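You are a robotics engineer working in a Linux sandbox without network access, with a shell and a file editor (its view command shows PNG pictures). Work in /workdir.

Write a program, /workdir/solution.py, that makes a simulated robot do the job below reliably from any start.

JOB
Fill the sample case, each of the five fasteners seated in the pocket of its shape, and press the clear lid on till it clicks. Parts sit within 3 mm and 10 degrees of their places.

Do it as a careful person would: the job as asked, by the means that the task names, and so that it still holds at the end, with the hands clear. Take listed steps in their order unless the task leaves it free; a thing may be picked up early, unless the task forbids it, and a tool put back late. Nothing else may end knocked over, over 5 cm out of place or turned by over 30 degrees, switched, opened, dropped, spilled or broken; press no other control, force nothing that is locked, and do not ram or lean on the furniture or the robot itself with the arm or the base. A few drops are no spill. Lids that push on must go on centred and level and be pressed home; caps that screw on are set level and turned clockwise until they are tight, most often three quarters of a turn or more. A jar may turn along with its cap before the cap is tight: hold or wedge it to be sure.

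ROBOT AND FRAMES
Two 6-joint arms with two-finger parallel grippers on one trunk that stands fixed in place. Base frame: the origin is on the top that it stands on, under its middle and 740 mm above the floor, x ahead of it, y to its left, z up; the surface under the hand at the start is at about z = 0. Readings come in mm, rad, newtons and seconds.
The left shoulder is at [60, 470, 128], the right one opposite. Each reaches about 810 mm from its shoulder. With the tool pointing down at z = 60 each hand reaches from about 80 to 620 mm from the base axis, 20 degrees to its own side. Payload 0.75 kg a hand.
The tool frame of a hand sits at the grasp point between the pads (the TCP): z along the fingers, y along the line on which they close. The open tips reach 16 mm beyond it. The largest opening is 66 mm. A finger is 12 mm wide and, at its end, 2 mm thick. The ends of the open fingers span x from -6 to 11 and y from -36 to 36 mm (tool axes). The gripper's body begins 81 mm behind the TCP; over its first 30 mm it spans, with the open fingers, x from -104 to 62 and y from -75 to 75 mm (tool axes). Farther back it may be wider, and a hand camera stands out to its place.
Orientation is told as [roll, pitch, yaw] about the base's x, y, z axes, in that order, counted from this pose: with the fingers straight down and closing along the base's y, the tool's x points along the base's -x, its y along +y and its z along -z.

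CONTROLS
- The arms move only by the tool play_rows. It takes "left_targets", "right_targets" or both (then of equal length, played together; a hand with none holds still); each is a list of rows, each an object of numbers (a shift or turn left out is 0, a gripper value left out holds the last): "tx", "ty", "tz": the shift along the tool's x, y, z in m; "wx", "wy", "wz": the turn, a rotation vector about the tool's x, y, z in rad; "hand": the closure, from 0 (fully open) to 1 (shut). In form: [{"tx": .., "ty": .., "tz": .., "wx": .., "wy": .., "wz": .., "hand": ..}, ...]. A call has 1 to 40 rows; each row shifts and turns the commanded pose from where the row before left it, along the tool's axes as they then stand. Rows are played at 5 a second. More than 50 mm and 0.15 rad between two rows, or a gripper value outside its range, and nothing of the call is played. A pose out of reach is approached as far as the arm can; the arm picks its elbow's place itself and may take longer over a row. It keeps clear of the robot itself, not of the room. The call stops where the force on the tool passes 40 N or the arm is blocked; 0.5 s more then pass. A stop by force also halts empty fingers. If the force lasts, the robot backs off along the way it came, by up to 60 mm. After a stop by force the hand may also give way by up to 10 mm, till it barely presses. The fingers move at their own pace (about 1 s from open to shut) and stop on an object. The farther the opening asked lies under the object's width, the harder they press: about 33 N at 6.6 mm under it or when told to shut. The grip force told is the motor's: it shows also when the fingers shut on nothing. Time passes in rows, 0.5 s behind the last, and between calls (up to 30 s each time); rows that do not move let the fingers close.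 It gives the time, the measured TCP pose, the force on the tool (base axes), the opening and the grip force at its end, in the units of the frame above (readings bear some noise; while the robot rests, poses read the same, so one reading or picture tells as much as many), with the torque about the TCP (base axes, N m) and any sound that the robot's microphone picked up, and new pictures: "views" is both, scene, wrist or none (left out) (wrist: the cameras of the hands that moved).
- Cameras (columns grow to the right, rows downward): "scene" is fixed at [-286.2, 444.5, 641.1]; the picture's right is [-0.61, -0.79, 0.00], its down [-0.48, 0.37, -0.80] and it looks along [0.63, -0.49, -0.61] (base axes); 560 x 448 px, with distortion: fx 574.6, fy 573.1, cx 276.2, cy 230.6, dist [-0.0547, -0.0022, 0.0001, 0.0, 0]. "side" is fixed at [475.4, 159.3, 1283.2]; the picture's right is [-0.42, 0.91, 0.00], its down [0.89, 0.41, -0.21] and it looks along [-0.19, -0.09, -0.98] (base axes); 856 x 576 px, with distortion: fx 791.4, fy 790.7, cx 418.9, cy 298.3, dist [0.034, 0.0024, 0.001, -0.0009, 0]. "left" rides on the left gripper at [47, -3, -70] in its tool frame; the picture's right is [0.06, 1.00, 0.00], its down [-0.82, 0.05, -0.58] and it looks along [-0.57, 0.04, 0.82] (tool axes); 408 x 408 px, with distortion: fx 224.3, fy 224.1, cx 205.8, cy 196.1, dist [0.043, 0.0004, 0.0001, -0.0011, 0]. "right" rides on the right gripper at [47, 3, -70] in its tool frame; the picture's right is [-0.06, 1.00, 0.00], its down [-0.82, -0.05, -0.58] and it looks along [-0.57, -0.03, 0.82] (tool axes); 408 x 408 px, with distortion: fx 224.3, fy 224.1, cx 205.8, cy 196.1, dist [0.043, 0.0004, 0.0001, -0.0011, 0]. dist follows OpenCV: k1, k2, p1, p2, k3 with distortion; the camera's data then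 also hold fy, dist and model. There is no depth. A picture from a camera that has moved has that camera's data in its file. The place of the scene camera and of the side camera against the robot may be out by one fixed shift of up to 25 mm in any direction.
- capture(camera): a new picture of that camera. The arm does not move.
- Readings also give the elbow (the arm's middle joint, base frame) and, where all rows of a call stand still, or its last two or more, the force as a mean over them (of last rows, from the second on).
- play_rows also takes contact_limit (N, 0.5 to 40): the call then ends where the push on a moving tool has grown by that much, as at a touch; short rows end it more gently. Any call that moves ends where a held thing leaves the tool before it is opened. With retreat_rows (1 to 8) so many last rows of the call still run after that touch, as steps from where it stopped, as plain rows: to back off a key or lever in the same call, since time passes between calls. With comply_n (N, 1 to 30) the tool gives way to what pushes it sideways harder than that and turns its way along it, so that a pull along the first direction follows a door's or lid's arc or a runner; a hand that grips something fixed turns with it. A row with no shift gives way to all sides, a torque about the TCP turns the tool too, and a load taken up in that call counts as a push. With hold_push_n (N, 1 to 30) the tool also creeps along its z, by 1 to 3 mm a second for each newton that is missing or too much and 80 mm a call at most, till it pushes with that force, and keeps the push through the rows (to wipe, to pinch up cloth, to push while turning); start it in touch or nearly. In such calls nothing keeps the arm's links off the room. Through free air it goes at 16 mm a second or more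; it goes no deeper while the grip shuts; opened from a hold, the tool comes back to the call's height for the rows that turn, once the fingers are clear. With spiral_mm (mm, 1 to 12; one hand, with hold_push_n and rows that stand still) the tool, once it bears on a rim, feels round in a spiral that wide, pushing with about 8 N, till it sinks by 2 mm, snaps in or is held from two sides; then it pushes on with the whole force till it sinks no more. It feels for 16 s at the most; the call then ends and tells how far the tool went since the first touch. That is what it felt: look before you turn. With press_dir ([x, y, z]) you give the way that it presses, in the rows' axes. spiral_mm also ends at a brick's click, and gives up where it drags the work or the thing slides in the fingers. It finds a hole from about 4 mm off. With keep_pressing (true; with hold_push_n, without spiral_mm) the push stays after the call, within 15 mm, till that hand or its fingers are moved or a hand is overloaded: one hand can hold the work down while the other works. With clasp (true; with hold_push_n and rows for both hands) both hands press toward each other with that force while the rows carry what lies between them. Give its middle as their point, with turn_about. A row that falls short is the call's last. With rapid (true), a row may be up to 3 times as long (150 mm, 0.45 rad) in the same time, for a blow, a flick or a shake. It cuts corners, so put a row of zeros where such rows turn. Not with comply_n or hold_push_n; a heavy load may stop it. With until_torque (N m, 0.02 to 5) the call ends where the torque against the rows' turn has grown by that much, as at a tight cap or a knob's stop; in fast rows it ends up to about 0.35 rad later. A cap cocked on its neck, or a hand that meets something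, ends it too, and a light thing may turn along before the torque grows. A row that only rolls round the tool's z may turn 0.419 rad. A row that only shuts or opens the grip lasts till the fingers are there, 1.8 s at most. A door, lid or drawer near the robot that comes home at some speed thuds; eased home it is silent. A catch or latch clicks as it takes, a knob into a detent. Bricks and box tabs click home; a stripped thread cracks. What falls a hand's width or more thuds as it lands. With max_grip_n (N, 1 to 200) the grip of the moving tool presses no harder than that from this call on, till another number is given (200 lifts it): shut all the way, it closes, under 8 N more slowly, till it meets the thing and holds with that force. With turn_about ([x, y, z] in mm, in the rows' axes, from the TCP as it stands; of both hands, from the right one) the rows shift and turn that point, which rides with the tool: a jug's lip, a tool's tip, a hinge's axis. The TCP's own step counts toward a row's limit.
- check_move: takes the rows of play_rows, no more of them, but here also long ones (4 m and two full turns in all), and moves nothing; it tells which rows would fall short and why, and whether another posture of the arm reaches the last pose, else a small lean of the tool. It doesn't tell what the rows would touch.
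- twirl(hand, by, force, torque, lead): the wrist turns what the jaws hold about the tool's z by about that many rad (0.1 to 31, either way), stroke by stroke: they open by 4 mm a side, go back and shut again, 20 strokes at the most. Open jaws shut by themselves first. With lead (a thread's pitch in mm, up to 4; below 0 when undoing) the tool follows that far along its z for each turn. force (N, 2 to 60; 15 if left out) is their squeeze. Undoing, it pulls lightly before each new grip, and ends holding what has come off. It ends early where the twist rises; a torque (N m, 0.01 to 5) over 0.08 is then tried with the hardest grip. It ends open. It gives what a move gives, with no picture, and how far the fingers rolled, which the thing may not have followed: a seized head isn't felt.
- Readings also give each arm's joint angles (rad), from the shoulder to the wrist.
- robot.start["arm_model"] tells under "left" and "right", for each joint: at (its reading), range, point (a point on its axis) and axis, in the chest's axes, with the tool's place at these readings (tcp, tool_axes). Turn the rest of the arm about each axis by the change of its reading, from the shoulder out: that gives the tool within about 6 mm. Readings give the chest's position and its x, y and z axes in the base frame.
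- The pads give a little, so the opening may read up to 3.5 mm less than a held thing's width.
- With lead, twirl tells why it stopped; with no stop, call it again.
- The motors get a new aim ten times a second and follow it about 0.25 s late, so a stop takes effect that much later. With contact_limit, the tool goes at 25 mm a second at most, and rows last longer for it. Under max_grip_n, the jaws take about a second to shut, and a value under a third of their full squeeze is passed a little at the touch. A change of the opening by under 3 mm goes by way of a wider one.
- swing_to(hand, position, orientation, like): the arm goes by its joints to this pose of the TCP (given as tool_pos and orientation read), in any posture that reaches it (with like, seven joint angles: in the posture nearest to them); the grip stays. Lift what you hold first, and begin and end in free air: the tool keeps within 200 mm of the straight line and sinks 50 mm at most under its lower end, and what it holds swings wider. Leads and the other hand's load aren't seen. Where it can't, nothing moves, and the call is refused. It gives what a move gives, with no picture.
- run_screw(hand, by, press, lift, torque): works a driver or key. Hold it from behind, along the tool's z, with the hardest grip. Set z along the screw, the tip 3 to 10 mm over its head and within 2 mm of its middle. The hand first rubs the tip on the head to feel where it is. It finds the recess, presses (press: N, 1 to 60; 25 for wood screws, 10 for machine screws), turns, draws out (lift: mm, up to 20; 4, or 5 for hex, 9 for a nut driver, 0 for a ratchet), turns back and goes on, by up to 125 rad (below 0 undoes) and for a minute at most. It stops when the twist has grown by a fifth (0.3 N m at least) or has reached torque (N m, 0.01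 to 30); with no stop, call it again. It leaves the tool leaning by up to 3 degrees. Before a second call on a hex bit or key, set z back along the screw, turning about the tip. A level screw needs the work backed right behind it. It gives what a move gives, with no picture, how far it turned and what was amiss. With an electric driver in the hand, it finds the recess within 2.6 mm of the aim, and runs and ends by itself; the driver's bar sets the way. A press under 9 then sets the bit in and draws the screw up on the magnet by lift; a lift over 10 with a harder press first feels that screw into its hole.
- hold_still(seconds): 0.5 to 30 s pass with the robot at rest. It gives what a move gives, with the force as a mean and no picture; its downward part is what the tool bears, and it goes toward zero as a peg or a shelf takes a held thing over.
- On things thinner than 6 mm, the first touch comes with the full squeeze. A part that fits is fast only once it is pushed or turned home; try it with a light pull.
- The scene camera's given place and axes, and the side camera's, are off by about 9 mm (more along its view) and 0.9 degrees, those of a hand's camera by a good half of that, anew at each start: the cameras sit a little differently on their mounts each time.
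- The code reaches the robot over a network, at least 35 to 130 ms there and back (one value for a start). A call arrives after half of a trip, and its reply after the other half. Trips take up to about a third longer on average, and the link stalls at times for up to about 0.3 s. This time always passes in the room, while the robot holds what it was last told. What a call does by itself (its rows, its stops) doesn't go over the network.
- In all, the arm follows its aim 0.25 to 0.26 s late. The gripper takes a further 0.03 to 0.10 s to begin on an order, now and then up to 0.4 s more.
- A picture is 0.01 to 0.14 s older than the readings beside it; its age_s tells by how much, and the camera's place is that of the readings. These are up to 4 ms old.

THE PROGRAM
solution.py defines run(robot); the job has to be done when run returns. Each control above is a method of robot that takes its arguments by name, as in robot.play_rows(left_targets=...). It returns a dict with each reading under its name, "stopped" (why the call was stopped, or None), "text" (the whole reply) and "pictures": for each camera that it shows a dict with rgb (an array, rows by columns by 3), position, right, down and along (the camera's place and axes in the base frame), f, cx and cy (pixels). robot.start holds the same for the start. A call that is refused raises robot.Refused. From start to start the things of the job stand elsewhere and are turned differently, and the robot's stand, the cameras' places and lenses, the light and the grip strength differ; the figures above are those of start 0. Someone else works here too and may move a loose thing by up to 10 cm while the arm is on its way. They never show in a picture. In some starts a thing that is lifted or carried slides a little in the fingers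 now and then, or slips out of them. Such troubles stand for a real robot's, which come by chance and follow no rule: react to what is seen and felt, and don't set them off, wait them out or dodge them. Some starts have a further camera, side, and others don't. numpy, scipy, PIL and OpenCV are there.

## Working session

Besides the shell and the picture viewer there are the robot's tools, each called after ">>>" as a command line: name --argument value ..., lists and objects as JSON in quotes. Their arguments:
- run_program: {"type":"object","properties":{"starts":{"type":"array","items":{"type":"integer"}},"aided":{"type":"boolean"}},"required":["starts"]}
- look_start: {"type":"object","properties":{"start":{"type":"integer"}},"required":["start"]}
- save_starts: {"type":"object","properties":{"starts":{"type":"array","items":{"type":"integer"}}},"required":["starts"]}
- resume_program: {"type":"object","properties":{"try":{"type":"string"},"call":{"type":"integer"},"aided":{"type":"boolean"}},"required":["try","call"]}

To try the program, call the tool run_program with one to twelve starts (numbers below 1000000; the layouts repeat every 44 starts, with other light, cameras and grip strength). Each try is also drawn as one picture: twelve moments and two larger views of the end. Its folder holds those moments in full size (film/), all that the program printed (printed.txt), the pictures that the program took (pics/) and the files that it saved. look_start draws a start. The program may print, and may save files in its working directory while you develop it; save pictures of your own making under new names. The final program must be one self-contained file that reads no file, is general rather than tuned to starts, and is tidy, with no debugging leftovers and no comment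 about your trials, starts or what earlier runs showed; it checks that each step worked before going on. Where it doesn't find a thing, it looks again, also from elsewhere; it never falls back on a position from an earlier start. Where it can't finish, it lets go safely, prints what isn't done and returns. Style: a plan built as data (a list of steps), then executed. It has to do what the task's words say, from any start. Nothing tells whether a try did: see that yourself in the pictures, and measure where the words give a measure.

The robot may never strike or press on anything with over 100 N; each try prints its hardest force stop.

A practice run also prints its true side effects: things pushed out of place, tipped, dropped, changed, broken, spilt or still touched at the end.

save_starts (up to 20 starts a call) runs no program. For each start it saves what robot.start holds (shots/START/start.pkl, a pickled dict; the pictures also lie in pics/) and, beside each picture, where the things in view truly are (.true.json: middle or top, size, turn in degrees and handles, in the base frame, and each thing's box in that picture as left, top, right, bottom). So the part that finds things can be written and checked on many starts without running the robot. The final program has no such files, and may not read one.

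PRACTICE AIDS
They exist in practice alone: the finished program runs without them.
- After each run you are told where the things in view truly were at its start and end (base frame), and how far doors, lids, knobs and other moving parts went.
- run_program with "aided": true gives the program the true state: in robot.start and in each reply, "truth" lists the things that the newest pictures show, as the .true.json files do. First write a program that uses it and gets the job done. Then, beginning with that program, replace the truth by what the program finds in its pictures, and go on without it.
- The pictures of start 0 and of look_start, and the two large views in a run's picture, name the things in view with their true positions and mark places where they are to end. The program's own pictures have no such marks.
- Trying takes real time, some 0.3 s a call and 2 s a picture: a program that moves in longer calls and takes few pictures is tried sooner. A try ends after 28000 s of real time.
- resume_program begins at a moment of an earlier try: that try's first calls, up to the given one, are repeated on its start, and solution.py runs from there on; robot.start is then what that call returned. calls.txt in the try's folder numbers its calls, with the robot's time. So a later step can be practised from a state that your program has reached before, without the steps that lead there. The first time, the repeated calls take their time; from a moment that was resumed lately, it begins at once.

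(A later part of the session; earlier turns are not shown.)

>>> run_program --starts '[170,171,172,173,174,175,176,177,178,179,180,181]'

```text
start 170: the program ran to its end; ended at 483 s after 432 calls; force stops 0; side effects: none; picture: runs/054_start170/film.png
truly, at the start (base frame, mm): sample case middle [288.0, 153.0, 11.0], turned -87.0 degrees; two-hole stopper middle [178.0, 236.0, 7.0], turned -75.0 degrees; ball stopper middle [208.0, -30.0, 11.0], turned 100.0 degrees; wheel stopper middle [269.0, 353.0, 7.0], turned -53.0 degrees; strap buckle middle [80.0, 128.0, 7.0], turned 35.0 degrees; cube stopper middle [212.0, 331.0, 11.0], turned 173.0 degrees; case lid middle [460.0, 140.0, 25.0], turned 93.0 degrees; leaflet middle [554.0, -430.0, 133.0], turned -90.0 degrees; dispenser foot middle [275.0, -430.0, 49.0], turned -90.0 degrees; spool middle [255.0, -600.0, 29.0], turned -90.0 degrees; empty spool middle [365.0, -670.0, 29.0], turned -90.0 degrees; scrap tray middle [285.0, -230.0, 13.0], turned -90.0 degrees; stock carton middle [595.0, 470.0, 60.0], turned -88.0 degrees; stock carton middle [605.0, 200.0, 50.0], turned -93.0 degrees
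truly, at the end (base frame, mm): sample case middle [287.0, 153.0, 11.0], turned -87.0 degrees; two-hole stopper middle [258.0, 214.0, 22.0], turned -88.0 degrees; ball stopper middle [262.0, 153.0, 26.0], turned -179.0 degrees; wheel stopper middle [264.0, 90.0, 22.0], turned -87.0 degrees; strap buckle middle [309.0, 216.0, 22.0], turned -87.0 degrees; cube stopper middle [316.0, 93.0, 26.0], turned 93.0 degrees; case lid middle [287.0, 153.0, 34.0], turned -87.0 degrees; leaflet middle [554.0, -430.0, 133.0], turned -90.0 degrees; dispenser foot middle [275.0, -430.0, 49.0], turned -90.0 degrees; stock carton middle [595.0, 470.0, 60.0], turned -88.0 degrees; spool middle [255.0, -600.0, 29.0], turned -90.0 degrees; scrap tray middle [285.0, -230.0, 13.0], turned -90.0 degrees; empty spool middle [365.0, -670.0, 29.0], turned -90.0 degrees; stock carton middle [605.0, 200.0, 50.0], turned -93.0 degrees
seat the ball: the ball isn't where it was
The case is filled and its lid has clicked home.

start 171: the program ran to its end; ended at 470 s after 403 calls; force stops 0; side effects: none; picture: runs/054_start171/film.png
truly, at the start (base frame, mm): sample case middle [280.0, 261.0, 11.0], turned -94.0 degrees; two-hole stopper middle [197.0, 31.0, 7.0], turned 29.0 degrees; ball stopper middle [414.0, 125.0, 11.0], turned -75.0 degrees; wheel stopper middle [162.0, 285.0, 7.0], turned 36.0 degrees; strap buckle middle [266.0, 56.0, 7.0], turned -7.0 degrees; cube stopper middle [143.0, 172.0, 11.0], turned 136.0 degrees; case lid middle [450.0, 270.0, 25.0], turned 74.0 degrees; spool middle [305.0, -550.0, 29.0], turned -90.0 degrees; dispenser foot middle [325.0, -380.0, 49.0], turned -90.0 degrees; empty spool middle [415.0, -620.0, 29.0],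 turned -90.0 degrees; leaflet middle [604.0, -380.0, 133.0], turned -90.0 degrees; scrap tray middle [335.0, -180.0, 13.0], turned -90.0 degrees; stock carton middle [655.0, 250.0, 50.0], turned -93.0 degrees; stock carton middle [645.0, 520.0, 60.0], turned -88.0 degrees
truly, at the end (base frame, mm): sample case middle [279.0, 261.0, 11.0], turned -94.0 degrees; two-hole stopper middle [257.0, 325.0, 22.0], turned -94.0 degrees; ball stopper middle [253.0, 264.0, 26.0], turned -166.0 degrees; wheel stopper middle [250.0, 201.0, 22.0], turned -94.0 degrees; strap buckle middle [309.0, 322.0, 22.0], turned 86.0 degrees; cube stopper middle [301.0, 198.0, 26.0], turned 176.0 degrees; case lid middle [279.0, 261.0, 34.0], turned -94.0 degrees; dispenser foot middle [325.0, -380.0, 49.0], turned -90.0 degrees; spool middle [305.0, -550.0, 29.0], turned -90.0 degrees; leaflet middle [604.0, -380.0, 133.0], turned -90.0 degrees; empty spool middle [415.0, -620.0, 29.0], turned -90.0 degrees; scrap tray middle [335.0, -180.0, 13.0], turned -90.0 degrees; stock carton middle [645.0, 520.0, 60.0], turned -88.0 degrees; stock carton middle [655.0, 250.0, 50.0], turned -93.0 degrees
seat the two-hole: the two-hole isn't where it was
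The case is filled and its lid has clicked home.

start 172: the program ran to its end; ended at 510 s after 414 calls; force stops 0; side effects: none; picture: runs/054_start172/film.png
truly, at the start (base frame, mm): sample case middle [260.0, 267.0, 11.0], turned -46.0 degrees; two-hole stopper middle [399.0, 50.0, 7.0], turned -56.0 degrees; ball stopper middle [277.0, 22.0, 11.0], turned 64.0 degrees; wheel stopper middle [413.0, 489.0, 7.0], turned 122.0 degrees; strap buckle middle [129.0, 37.0, 7.0], turned -161.0 degrees; cube stopper middle [333.0, 68.0, 11.0], turned 4.0 degrees; case lid middle [468.0, 257.0, 25.0], turned -77.0 degrees; spool middle [305.0, -550.0, 29.0], turned -90.0 degrees; dispenser foot middle [325.0, -380.0, 49.0], turned -90.0 degrees; empty spool middle [415.0, -620.0, 29.0], turned -90.0 degrees; leaflet middle [604.0, -380.0, 133.0], turned -90.0 degrees; scrap tray middle [335.0, -180.0, 13.0], turned -90.0 degrees; stock carton middle [645.0, 520.0, 60.0], turned -88.0 degrees; stock carton middle [655.0, 250.0, 50.0], turned -93.0 degrees
truly, at the end (base frame, mm): sample case middle [258.0, 269.0, 11.0], turned -45.0 degrees; two-hole stopper middle [195.0, 295.0, 22.0], turned 135.0 degrees; ball stopper middle [239.0, 252.0, 26.0], turned -149.0 degrees; wheel stopper middle [283.0, 208.0, 22.0], turned -45.0 degrees; strap buckle middle [232.0, 332.0, 22.0], turned 135.0 degrees; cube stopper middle [319.0, 244.0, 26.0], turned 45.0 degrees; case lid middle [258.0, 269.0, 34.0], turned 135.0 degrees; dispenser foot middle [325.0, -380.0, 49.0], turned -90.0 degrees; spool middle [305.0, -550.0, 29.0], turned -90.0 degrees; leaflet middle [604.0, -380.0, 133.0], turned -90.0 degrees; empty spool middle [415.0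, -620.0, 29.0], turned -90.0 degrees; scrap tray middle [335.0, -180.0, 13.0], turned -90.0 degrees; stock carton middle [645.0, 520.0, 60.0], turned -88.0 degrees; stock carton middle [655.0, 250.0, 50.0], turned -93.0 degrees
The case is filled and its lid has clicked home.

start 173: the program ran to its end; ended at 655 s after 497 calls; force stops 0; side effects: none; picture: runs/054_start173/film.png
truly, at the start (base frame, mm): sample case middle [222.0, 85.0, 11.0], turned 43.0 degrees; two-hole stopper middle [555.0, 9.0, 7.0], turned -42.0 degrees; ball stopper middle [521.0, -142.0, 11.0], turned -3.0 degrees; wheel stopper middle [163.0, 245.0, 7.0], turned 161.0 degrees; strap buckle middle [423.0, -52.0, 7.0], turned 49.0 degrees; cube stopper middle [333.0, 314.0, 11.0], turned -68.0 degrees; case lid middle [417.0, 104.0, 25.0], turned 88.0 degrees; scrap tray middle [335.0, -280.0, 13.0], turned -90.0 degrees; stock carton middle [655.0, 150.0, 50.0], turned -93.0 degrees; stock carton middle [645.0, 420.0, 60.0], turned -88.0 degrees; dispenser foot middle [325.0, -480.0, 49.0], turned -90.0 degrees
truly, at the end (base frame, mm): sample case middle [222.0, 84.0, 11.0], turned 43.0 degrees; two-hole stopper middle [194.0, 23.0, 22.0], turned 43.0 degrees; ball stopper middle [240.0, 64.0, 26.0], turned 46.0 degrees; wheel stopper middle [285.0, 107.0, 22.0], turned 42.0 degrees; strap buckle middle [159.0, 60.0, 22.0], turned 43.0 degrees; cube stopper middle [250.0, 145.0, 26.0], turned 132.0 degrees; case lid middle [222.0, 84.0, 34.0], turned 43.0 degrees; dispenser foot middle [325.0, -480.0, 49.0], turned -90.0 degrees; scrap tray middle [335.0, -280.0, 13.0], turned -90.0 degrees; leaflet middle [604.0, -480.0, 133.0], turned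 -90.0 degrees; spool middle [305.0, -650.0, 29.0], turned -90.0 degrees; stock carton middle [645.0, 420.0, 60.0], turned -88.0 degrees; empty spool middle [415.0, -720.0, 29.0], turned -90.0 degrees; stock carton middle [655.0, 150.0, 50.0], turned -93.0 degrees
seat the two-hole: the two-hole has shifted in the hand
The case is filled and its lid has clicked home.

start 174: the program ran to its end; ended at 456 s after 412 calls; force stops 0; side effects: none; picture: runs/054_start174/film.png
truly, at the start (base frame, mm): sample case middle [278.0, 120.0, 11.0], turned -82.0 degrees; two-hole stopper middle [435.0, 24.0, 7.0], turned -30.0 degrees; ball stopper middle [174.0, 70.0, 11.0], turned -147.0 degrees; wheel stopper middle [116.0, 361.0, 7.0], turned 12.0 degrees; strap buckle middle [412.0, 128.0, 7.0], turned 52.0 degrees; cube stopper middle [348.0, 434.0, 11.0], turned 71.0 degrees; case lid middle [467.0, 318.0, 25.0], turned -100.0 degrees; dispenser foot middle [325.0, -480.0, 49.0], turned -90.0 degrees; leaflet middle [604.0, -480.0, 133.0], turned -90.0 degrees; spool middle [305.0, -650.0, 29.0], turned -90.0 degrees; scrap tray middle [335.0, -280.0, 13.0], turned -90.0 degrees; empty spool middle [415.0, -720.0, 29.0], turned -90.0 degrees; stock carton middle [645.0, 420.0, 60.0], turned -88.0 degrees; stock carton middle [655.0, 150.0, 50.0], turned -93.0 degrees
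truly, at the end (base frame, mm): sample case middle [277.0, 129.0, 11.0], turned -83.0 degrees; two-hole stopper middle [244.0, 187.0, 22.0], turned 96.0 degrees; ball stopper middle [251.0, 127.0, 26.0], turned 132.0 degrees; wheel stopper middle [259.0, 64.0, 22.0], turned -83.0 degrees; strap buckle middle [295.0, 194.0, 22.0], turned 97.0 degrees; cube stopper middle [310.0, 71.0, 26.0], turned 97.0 degrees; case lid middle [277.0, 129.0, 34.0], turned 97.0 degrees; dispenser foot middle [325.0, -480.0, 49.0], turned -90.0 degrees; scrap tray middle [335.0, -280.0, 13.0], turned -90.0 degrees; leaflet middle [604.0, -480.0, 133.0], turned -90.0 degrees; spool middle [305.0, -650.0, 29.0], turned -90.0 degrees; stock carton middle [645.0, 420.0, 60.0], turned -88.0 degrees; empty spool middle [415.0, -720.0, 29.0], turned -90.0 degrees; stock carton middle [655.0, 150.0, 50.0], turned -93.0 degrees
The case is filled and its lid has clicked home.

start 175: the program ran to its end; ended at 465 s after 392 calls; force stops 0; side effects: none; picture: runs/054_start175/film.png
truly, at the start (base frame, mm): sample case middle [131.0, -72.0, 11.0], turned 88.0 degrees; two-hole stopper middle [275.0, 237.0, 7.0], turned 178.0 degrees; ball stopper middle [289.0, 24.0, 11.0], turned -146.0 degrees; wheel stopper middle [423.0, 302.0, 7.0], turned -30.0 degrees; strap buckle middle [353.0, 204.0, 7.0], turned -168.0 degrees; cube stopper middle [375.0, 334.0, 11.0], turned 11.0 degrees; case lid middle [413.0, 34.0, 25.0], turned -84.0 degrees; scrap tray middle [335.0, -280.0, 13.0], turned -90.0 degrees; stock carton middle [655.0, 150.0, 50.0], turned -93.0 degrees; stock carton middle [645.0, 420.0, 60.0], turned -88.0 degrees; dispenser foot middle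 [325.0, -480.0, 49.0], turned -90.0 degrees
truly, at the end (base frame, mm): sample case middle [131.0, -73.0, 11.0], turned 89.0 degrees; two-hole stopper middle [156.0, -136.0, 22.0], turned -91.0 degrees; ball stopper middle [157.0, -73.0, 26.0], turned -126.0 degrees; wheel stopper middle [159.0, -12.0, 22.0], turned 88.0 degrees; strap buckle middle [104.0, -135.0, 22.0], turned -91.0 degrees; cube stopper middle [107.0, -10.0, 26.0], turned -1.0 degrees; case lid middle [131.0, -73.0, 34.0], turned -91.0 degrees; dispenser foot middle [325.0, -480.0, 49.0], turned -90.0 degrees; scrap tray middle [335.0, -280.0, 13.0], turned -90.0 degrees; leaflet middle [604.0, -480.0, 133.0], turned -90.0 degrees; spool middle [305.0, -650.0, 29.0], turned -90.0 degrees; stock carton middle [645.0, 420.0, 60.0], turned -88.0 degrees; empty spool middle [415.0, -720.0, 29.0], turned -90.0 degrees; stock carton middle [655.0, 150.0, 50.0], turned -93.0 degrees
The case is filled and its lid has clicked home.

start 176: the program ran to its end; ended at 609 s after 536 calls; force stops 0; side effects: none; picture: runs/054_start176/film.png
truly, at the start (base frame, mm): sample case middle [331.0, 87.0, 11.0], turned -101.0 degrees; two-hole stopper middle [422.0, 258.0, 7.0], turned 169.0 degrees; ball stopper middle [358.0, -152.0, 11.0], turned 45.0 degrees; wheel stopper middle [249.0, 350.0, 7.0], turned -31.0 degrees; strap buckle middle [152.0, 162.0, 7.0], turned -61.0 degrees; cube stopper middle [510.0, 232.0, 11.0], turned 61.0 degrees; case lid middle [481.0, 93.0, 25.0], turned -89.0 degrees; scrap tray middle [335.0, -280.0, 13.0], turned -90.0 degrees; stock carton middle [655.0, 150.0, 50.0], turned -93.0 degrees
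truly, at the end (base frame, mm): sample case middle [331.0, 85.0, 11.0], turned -101.0 degrees; two-hole stopper middle [317.0, 151.0, 22.0], turned 79.0 degrees; ball stopper middle [305.0, 90.0, 26.0], turned 163.0 degrees; wheel stopper middle [294.0, 30.0, 22.0], turned -101.0 degrees; strap buckle middle [368.0, 142.0, 22.0], turned -101.0 degrees; cube stopper middle [344.0, 20.0, 26.0], turned -11.0 degrees; case lid middle [331.0, 85.0, 34.0], turned -101.0 degrees; dispenser foot middle [325.0, -480.0, 49.0], turned -90.0 degrees; scrap tray middle [335.0, -280.0, 13.0], turned -90.0 degrees; leaflet middle [604.0, -480.0, 133.0], turned -90.0 degrees; spool middle [305.0, -650.0, 29.0], turned -90.0 degrees; stock carton middle [645.0, 420.0, 60.0], turned -88.0 degrees; empty spool middle [415.0, -720.0, 29.0], turned -90.0 degrees; stock carton middle [655.0, 150.0, 50.0], turned -93.0 degrees
seat the ball: the pose is out of reach
check the filling: not seated: ball
The case is filled and its lid has clicked home.

start 177: the program ran to its end; ended at 594 s after 458 calls; force stops 0; side effects: none; picture: runs/054_start177/film.png
truly, at the start (base frame, mm): sample case middle [227.0, 136.0, 11.0], turned 171.0 degrees; two-hole stopper middle [435.0, -127.0, 7.0], turned -81.0 degrees; ball stopper middle [300.0, 351.0, 11.0], turned 64.0 degrees; wheel stopper middle [206.0, 22.0, 7.0], turned -113.0 degrees; strap buckle middle [260.0, -123.0, 7.0], turned 138.0 degrees; cube stopper middle [106.0, 340.0, 11.0], turned -57.0 degrees; case lid middle [497.0, 90.0, 25.0], turned 87.0 degrees; scrap tray middle [335.0, -280.0, 13.0], turned -90.0 degrees; stock carton middle [655.0, 150.0, 50.0], turned -93.0 degrees
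truly, at the end (base frame, mm): sample case middle [226.0, 136.0, 11.0], turned 172.0 degrees; two-hole stopper middle [291.0, 153.0, 22.0], turned 173.0 degrees; ball stopper middle [229.0, 161.0, 26.0], turned -106.0 degrees; wheel stopper middle [168.0, 170.0, 22.0], turned 172.0 degrees; strap buckle middle [284.0, 102.0, 22.0], turned 173.0 degrees; cube stopper middle [162.0, 118.0, 26.0], turned -7.0 degrees; case lid middle [226.0, 136.0, 34.0], turned 172.0 degrees; dispenser foot middle [325.0, -480.0, 49.0], turned -90.0 degrees; scrap tray middle [335.0, -280.0, 13.0], turned -90.0 degrees; leaflet middle [604.0, -480.0, 133.0], turned -90.0 degrees; spool middle [305.0, -650.0, 29.0], turned -90.0 degrees; stock carton middle [645.0, 420.0, 60.0], turned -88.0 degrees; empty spool middle [415.0, -720.0, 29.0], turned -90.0 degrees; stock carton middle [655.0, 150.0, 50.0], turned -93.0 degrees
seat the buckle: the buckle isn't where it was
seat the two-hole: the case isn't where it was
The case is filled and its lid has clicked home.

start 178: the program ran to its end; ended at 469 s after 399 calls; force stops 0; side effects: none; picture: runs/054_start178/film.png
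truly, at the start (base frame, mm): sample case middle [365.0, 426.0, 11.0], turned -35.0 degrees; two-hole stopper middle [328.0, 185.0, 7.0], turned -67.0 degrees; ball stopper middle [342.0, 68.0, 11.0], turned 161.0 degrees; wheel stopper middle [193.0, 257.0, 7.0], turned -77.0 degrees; strap buckle middle [407.0, 172.0, 7.0], turned 71.0 degrees; cube stopper middle [227.0, 196.0, 11.0], turned -36.0 degrees; case lid middle [195.0, 33.0, 25.0], turned -107.0 degrees; dispenser foot middle [325.0, -480.0, 49.0], turned -90.0 degrees; leaflet middle [604.0, -480.0, 133.0], turned -90.0 degrees; spool middle [305.0, -650.0, 29.0], turned -90.0 degrees; scrap tray middle [335.0, -280.0, 13.0], turned -90.0 degrees; empty spool middle [415.0, -720.0, 29.0], turned -90.0 degrees; stock carton middle [645.0, 420.0, 60.0], turned -88.0 degrees
truly, at the end (base frame, mm): sample case middle [363.0, 427.0, 11.0], turned -35.0 degrees; two-hole stopper middle [298.0, 442.0, 22.0], turned -35.0 degrees; ball stopper middle [347.0, 407.0, 26.0], turned 119.0 degrees; wheel stopper middle [399.0, 371.0, 22.0], turned -35.0 degrees; strap buckle middle [327.0, 484.0, 22.0], turned -35.0 degrees; cube stopper middle [429.0, 413.0, 26.0], turned 145.0 degrees; case lid middle [363.0, 427.0, 34.0], turned 145.0 degrees; dispenser foot middle [325.0, -480.0, 49.0], turned -90.0 degrees; scrap tray middle [335.0, -280.0, 13.0], turned -90.0 degrees; leaflet middle [604.0, -480.0, 133.0], turned -90.0 degrees; spool middle [305.0, -650.0, 29.0], turned -90.0 degrees; stock carton middle [645.0, 420.0, 60.0], turned -88.0 degrees; empty spool middle [415.0, -720.0, 29.0], turned -90.0 degrees; stock carton middle [655.0, 150.0, 50.0], turned -93.0 degrees
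The case is filled and its lid has clicked home.

start 179: the program ran to its end; ended at 504 s after 427 calls; force stops 0; side effects: none; picture: runs/054_start179/film.png
truly, at the start (base frame, mm): sample case middle [190.0, 141.0, 11.0], turned -157.0 degrees; two-hole stopper middle [196.0, -28.0, 7.0], turned -25.0 degrees; ball stopper middle [249.0, -8.0, 11.0], turned -33.0 degrees; wheel stopper middle [259.0, 335.0, 7.0], turned -113.0 degrees; strap buckle middle [391.0, -51.0, 7.0], turned -26.0 degrees; cube stopper middle [182.0, 334.0, 11.0], turned -140.0 degrees; case lid middle [424.0, 315.0, 25.0], turned 87.0 degrees; scrap tray middle [285.0, -280.0, 13.0], turned -90.0 degrees; stock carton middle [605.0, 150.0, 50.0], turned -93.0 degrees
truly, at the end (base frame, mm): sample case middle [190.0, 143.0, 11.0], turned -158.0 degrees; two-hole stopper middle [237.0, 190.0, 22.0], turned 22.0 degrees; ball stopper middle [179.0, 167.0, 26.0], turned -107.0 degrees; wheel stopper middle [123.0, 144.0, 22.0], turned -157.0 degrees; strap buckle middle [257.0, 142.0, 22.0], turned 22.0 degrees; cube stopper middle [142.0, 96.0, 26.0], turned -158.0 degrees; case lid middle [190.0, 143.0, 34.0], turned -158.0 degrees; leaflet middle [554.0, -480.0, 133.0], turned -90.0 degrees; dispenser foot middle [275.0, -480.0, 49.0], turned -90.0 degrees; stock carton middle [595.0, 420.0, 60.0], turned -88.0 degrees; scrap tray middle [285.0, -280.0, 13.0], turned -90.0 degrees; spool middle [255.0, -650.0, 29.0], turned -90.0 degrees; empty spool middle [365.0, -720.0, 29.0], turned -90.0 degrees; stock carton middle [605.0, 150.0, 50.0], turned -93.0 degrees
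seat the cube: the cube isn't where it was
The case is filled and its lid has clicked home.

start 180: the program ran to its end; ended at 553 s after 436 calls; force stops 0; side effects: none; picture: runs/054_start180/film.png
truly, at the start (base frame, mm): sample case middle [199.0, 101.0, 11.0], turned -52.0 degrees; two-hole stopper middle [470.0, 77.0, 7.0], turned 169.0 degrees; ball stopper middle [495.0, 18.0, 11.0], turned -33.0 degrees; wheel stopper middle [282.0, 387.0, 7.0], turned 36.0 degrees; strap buckle middle [396.0, -11.0, 7.0], turned -172.0 degrees; cube stopper middle [297.0, 263.0, 11.0], turned 69.0 degrees; case lid middle [452.0, 234.0, 25.0], turned -90.0 degrees; scrap tray middle [335.0, -280.0, 13.0], turned -90.0 degrees; stock carton middle [645.0, 420.0, 60.0], turned -88.0 degrees; stock carton middle [655.0, 150.0, 50.0], turned -93.0 degrees
truly, at the end (base frame, mm): sample case middle [198.0, 103.0, 11.0], turned -53.0 degrees; two-hole stopper middle [140.0, 137.0, 22.0], turned -52.0 degrees; ball stopper middle [177.0, 87.0, 26.0], turned 46.0 degrees; wheel stopper middle [216.0, 38.0, 22.0], turned -53.0 degrees; strap buckle middle [181.0, 168.0, 22.0], turned -53.0 degrees; cube stopper middle [256.0, 69.0, 26.0], turned -142.0 degrees; case lid middle [198.0, 103.0, 34.0], turned 127.0 degrees; dispenser foot middle [325.0, -480.0, 49.0], turned -90.0 degrees; scrap tray middle [335.0, -280.0, 13.0], turned -90.0 degrees; leaflet middle [604.0, -480.0, 133.0], turned -90.0 degrees; spool middle [305.0, -650.0, 29.0], turned -90.0 degrees; stock carton middle [645.0, 420.0, 60.0], turned -88.0 degrees; empty spool middle [415.0, -720.0, 29.0], turned -90.0 degrees; stock carton middle [655.0, 150.0, 50.0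], turned -93.0 degrees
seat the two-hole: the two-hole isn't where it was
press the lid on: stopped in row 9 (left hand): the held thing left the tool; the commanded pose is now the measured one
The case is filled and its lid has clicked home.

start 181: the program ran to its end; ended at 561 s after 461 calls; force stops 0; side effects: none; picture: runs/054_start181/film.png
truly, at the start (base frame, mm): sample case middle [226.0, 7.0, 11.0], turned -18.0 degrees; two-hole stopper middle [279.0, 237.0, 7.0], turned -112.0 degrees; ball stopper middle [327.0, 188.0, 11.0], turned -133.0 degrees; wheel stopper middle [164.0, 344.0, 7.0], turned 22.0 degrees; strap buckle middle [520.0, 16.0, 7.0], turned 22.0 degrees; cube stopper middle [386.0, 237.0, 11.0], turned -138.0 degrees; case lid middle [501.0, 167.0, 25.0], turned 89.0 degrees; scrap tray middle [335.0, -280.0, 13.0], turned -90.0 degrees; stock carton middle [655.0, 150.0, 50.0], turned -93.0 degrees
truly, at the end (base frame, mm): sample case middle [225.0, 6.0, 11.0], turned -18.0 degrees; two-hole stopper middle [158.0, 1.0, 22.0], turned 162.0 degrees; ball stopper middle [216.0, -17.0, 26.0], turned -144.0 degrees; wheel stopper middle [276.0, -38.0, 22.0], turned -18.0 degrees; strap buckle middle [174.0, 50.0, 22.0], turned 161.0 degrees; cube stopper middle [291.0, 12.0, 26.0], turned -18.0 degrees; case lid middle [225.0, 6.0, 34.0], turned 162.0 degrees; dispenser foot middle [325.0, -480.0, 49.0], turned -90.0 degrees; scrap tray middle [335.0, -280.0, 13.0], turned -90.0 degrees; leaflet middle [604.0, -480.0, 133.0], turned -90.0 degrees; spool middle [305.0, -650.0, 29.0], turned -90.0 degrees; stock carton middle [645.0, 420.0, 60.0], turned -88.0 degrees; empty spool middle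 [415.0, -720.0, 29.0], turned -90.0 degrees; stock carton middle [655.0, 150.0, 50.0], turned -93.0 degrees
seat the buckle: the buckle isn't where it was
The case is filled and its lid has clicked home.
```

```bash
cd /workdir && cat > /tmp/meas2.py <<'EOF'
import numpy as np
D={
170:[(287,153,11,-87),(258,214,22,-88),(262,153,26,-179),(264,90,22,-87),(309,216,22,-87),(316,93,26,93),(287,153,34,-87)],
171:[(279,261,11,-94),(257,325,22,-94),(253,264,26,-166),(250,201,22,-94),(309,322,22,86),(301,198,26,176),(279,261,34,-94)],
172:[(258,269,11,-45),(195,295,22,135),(239,252,26,-149),(283,208,22,-45),(232,332,22,135),(319,244,26,45),(258,269,34,135)],
173:[(222,84,11,43),(194,23,22,43),(240,64,26,46),(285,107,22,42),(159,60,22,43),(250,145,26,132),(222,84,34,43)],
174:[(277,129,11,-83),(244,187,22,96),(251,127,26,132),(259,64,22,-83),(295,194,22,97),(310,71,26,97),(277,129,34,97)],
175:[(131,-73,11,89),(156,-136,22,-91),(157,-73,26,-126),(159,-12,22,88),(104,-135,22,-91),(107,-10,26,-1),(131,-73,34,-91)],
176:[(331,85,11,-101),(317,151,22,79),(305,90,26,163),(294,30,22,-101),(368,142,22,-101),(344,20,26,-11),(331,85,34,-101)],
177:[(226,136,11,172),(291,153,22,173),(229,161,26,-106),(168,170,22,172),(284,102,22,173),(162,118,26,-7),(226,136,34,172)],
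178:[(363,427,11,-35),(298,442,22,-35),(347,407,26,119),(399,371,22,-35),(327,484,22,-35),(429,413,26,145),(363,427,34,145)],
179:[(190,143,11,-158),(237,190,22,22),(179,167,26,-107),(123,144,22,-157),(257,142,22,22),(142,96,26,-158),(190,143,34,-158)],
180:[(198,103,11,-53),(140,137,22,-52),(177,87,26,46),(216,38,22,-53),(181,168,22,-53),(256,69,26,-142),(198,103,34,127)],
181:[(225,6,11,-18),(158,1,22,162),(216,-17,26,-144),(276,-38,22,-18),(174,50,22,161),(291,12,26,-18),(225,6,34,162)]}
P=[(-62,-26,180),(0,-26,0),(62,-26,360),(-62,26,180),(62,26,90),(0,0,180)]
for s,r in D.items():
    c=r[0]; a=np.radians(c[3]); R=np.array([[np.cos(a),np.sin(a)],[-np.sin(a),np.cos(a)]])
    o=[]
    for t,p in zip(r[1:],P):
        d=R@(np.array(t[:2])-c[:2])-p[:2]; y=((t[3]-c[3]+p[2]/2)%p[2]-p[2]/2) if p[2] else 0
        o.append(f"{np.hypot(*d):.1f}mm/{y:+.0f}d")
    print(s,*o)
EOF
python3 /tmp/meas2.py; cat runs/054_start180/printed.txt; cat runs/054_start176/printed.txt
```

```text
170 0.5mm/-1d 1.7mm/+0d 0.4mm/+0d 0.8mm/+0d 0.6mm/+0d 0.0mm/+0d
171 0.5mm/+0d 1.2mm/+0d 1.3mm/+0d 1.0mm/+0d 0.8mm/+0d 0.0mm/+0d
172 0.9mm/+0d 1.5mm/+0d 1.3mm/+0d 0.9mm/+0d 1.3mm/+0d 0.0mm/+0d
173 0.5mm/+0d 1.0mm/+0d 0.3mm/-1d 0.7mm/+0d 0.5mm/-1d 0.0mm/+0d
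174 0.5mm/-1d 1.2mm/+0d 0.4mm/+0d 0.4mm/+0d 0.5mm/+0d 0.0mm/+0d
175 0.6mm/+0d 0.5mm/+0d 1.1mm/-1d 0.5mm/+0d 1.1mm/+0d 0.0mm/+0d
176 0.4mm/+0d 0.5mm/+0d 1.0mm/+0d 1.2mm/+0d 1.1mm/+0d 0.0mm/+0d
177 0.1mm/+1d 1.0mm/+0d 0.4mm/+0d 0.4mm/+1d 1.3mm/+1d 0.0mm/+0d
178 1.0mm/+0d 1.7mm/+0d 0.9mm/+0d 0.2mm/+0d 0.4mm/+0d 0.0mm/+0d
179 0.8mm/+0d 1.3mm/+0d 0.3mm/+1d 0.3mm/+0d 0.4mm/+0d 0.0mm/+0d
180 0.2mm/+1d 0.4mm/+0d 1.5mm/+0d 0.5mm/+0d 0.2mm/+1d 0.0mm/+0d
181 0.6mm/+0d 2.0mm/+0d 0.1mm/+0d 0.1mm/-1d 1.1mm/+0d 0.0mm/+0d
seat the two-hole: the two-hole isn't where it was
press the lid on: stopped in row 9 (left hand): the held thing left the tool; the commanded pose is now the measured one
The case is filled and its lid has clicked home.
seat the ball: the pose is out of reach
check the filling: not seated: ball
The case is filled and its lid has clicked home.
```

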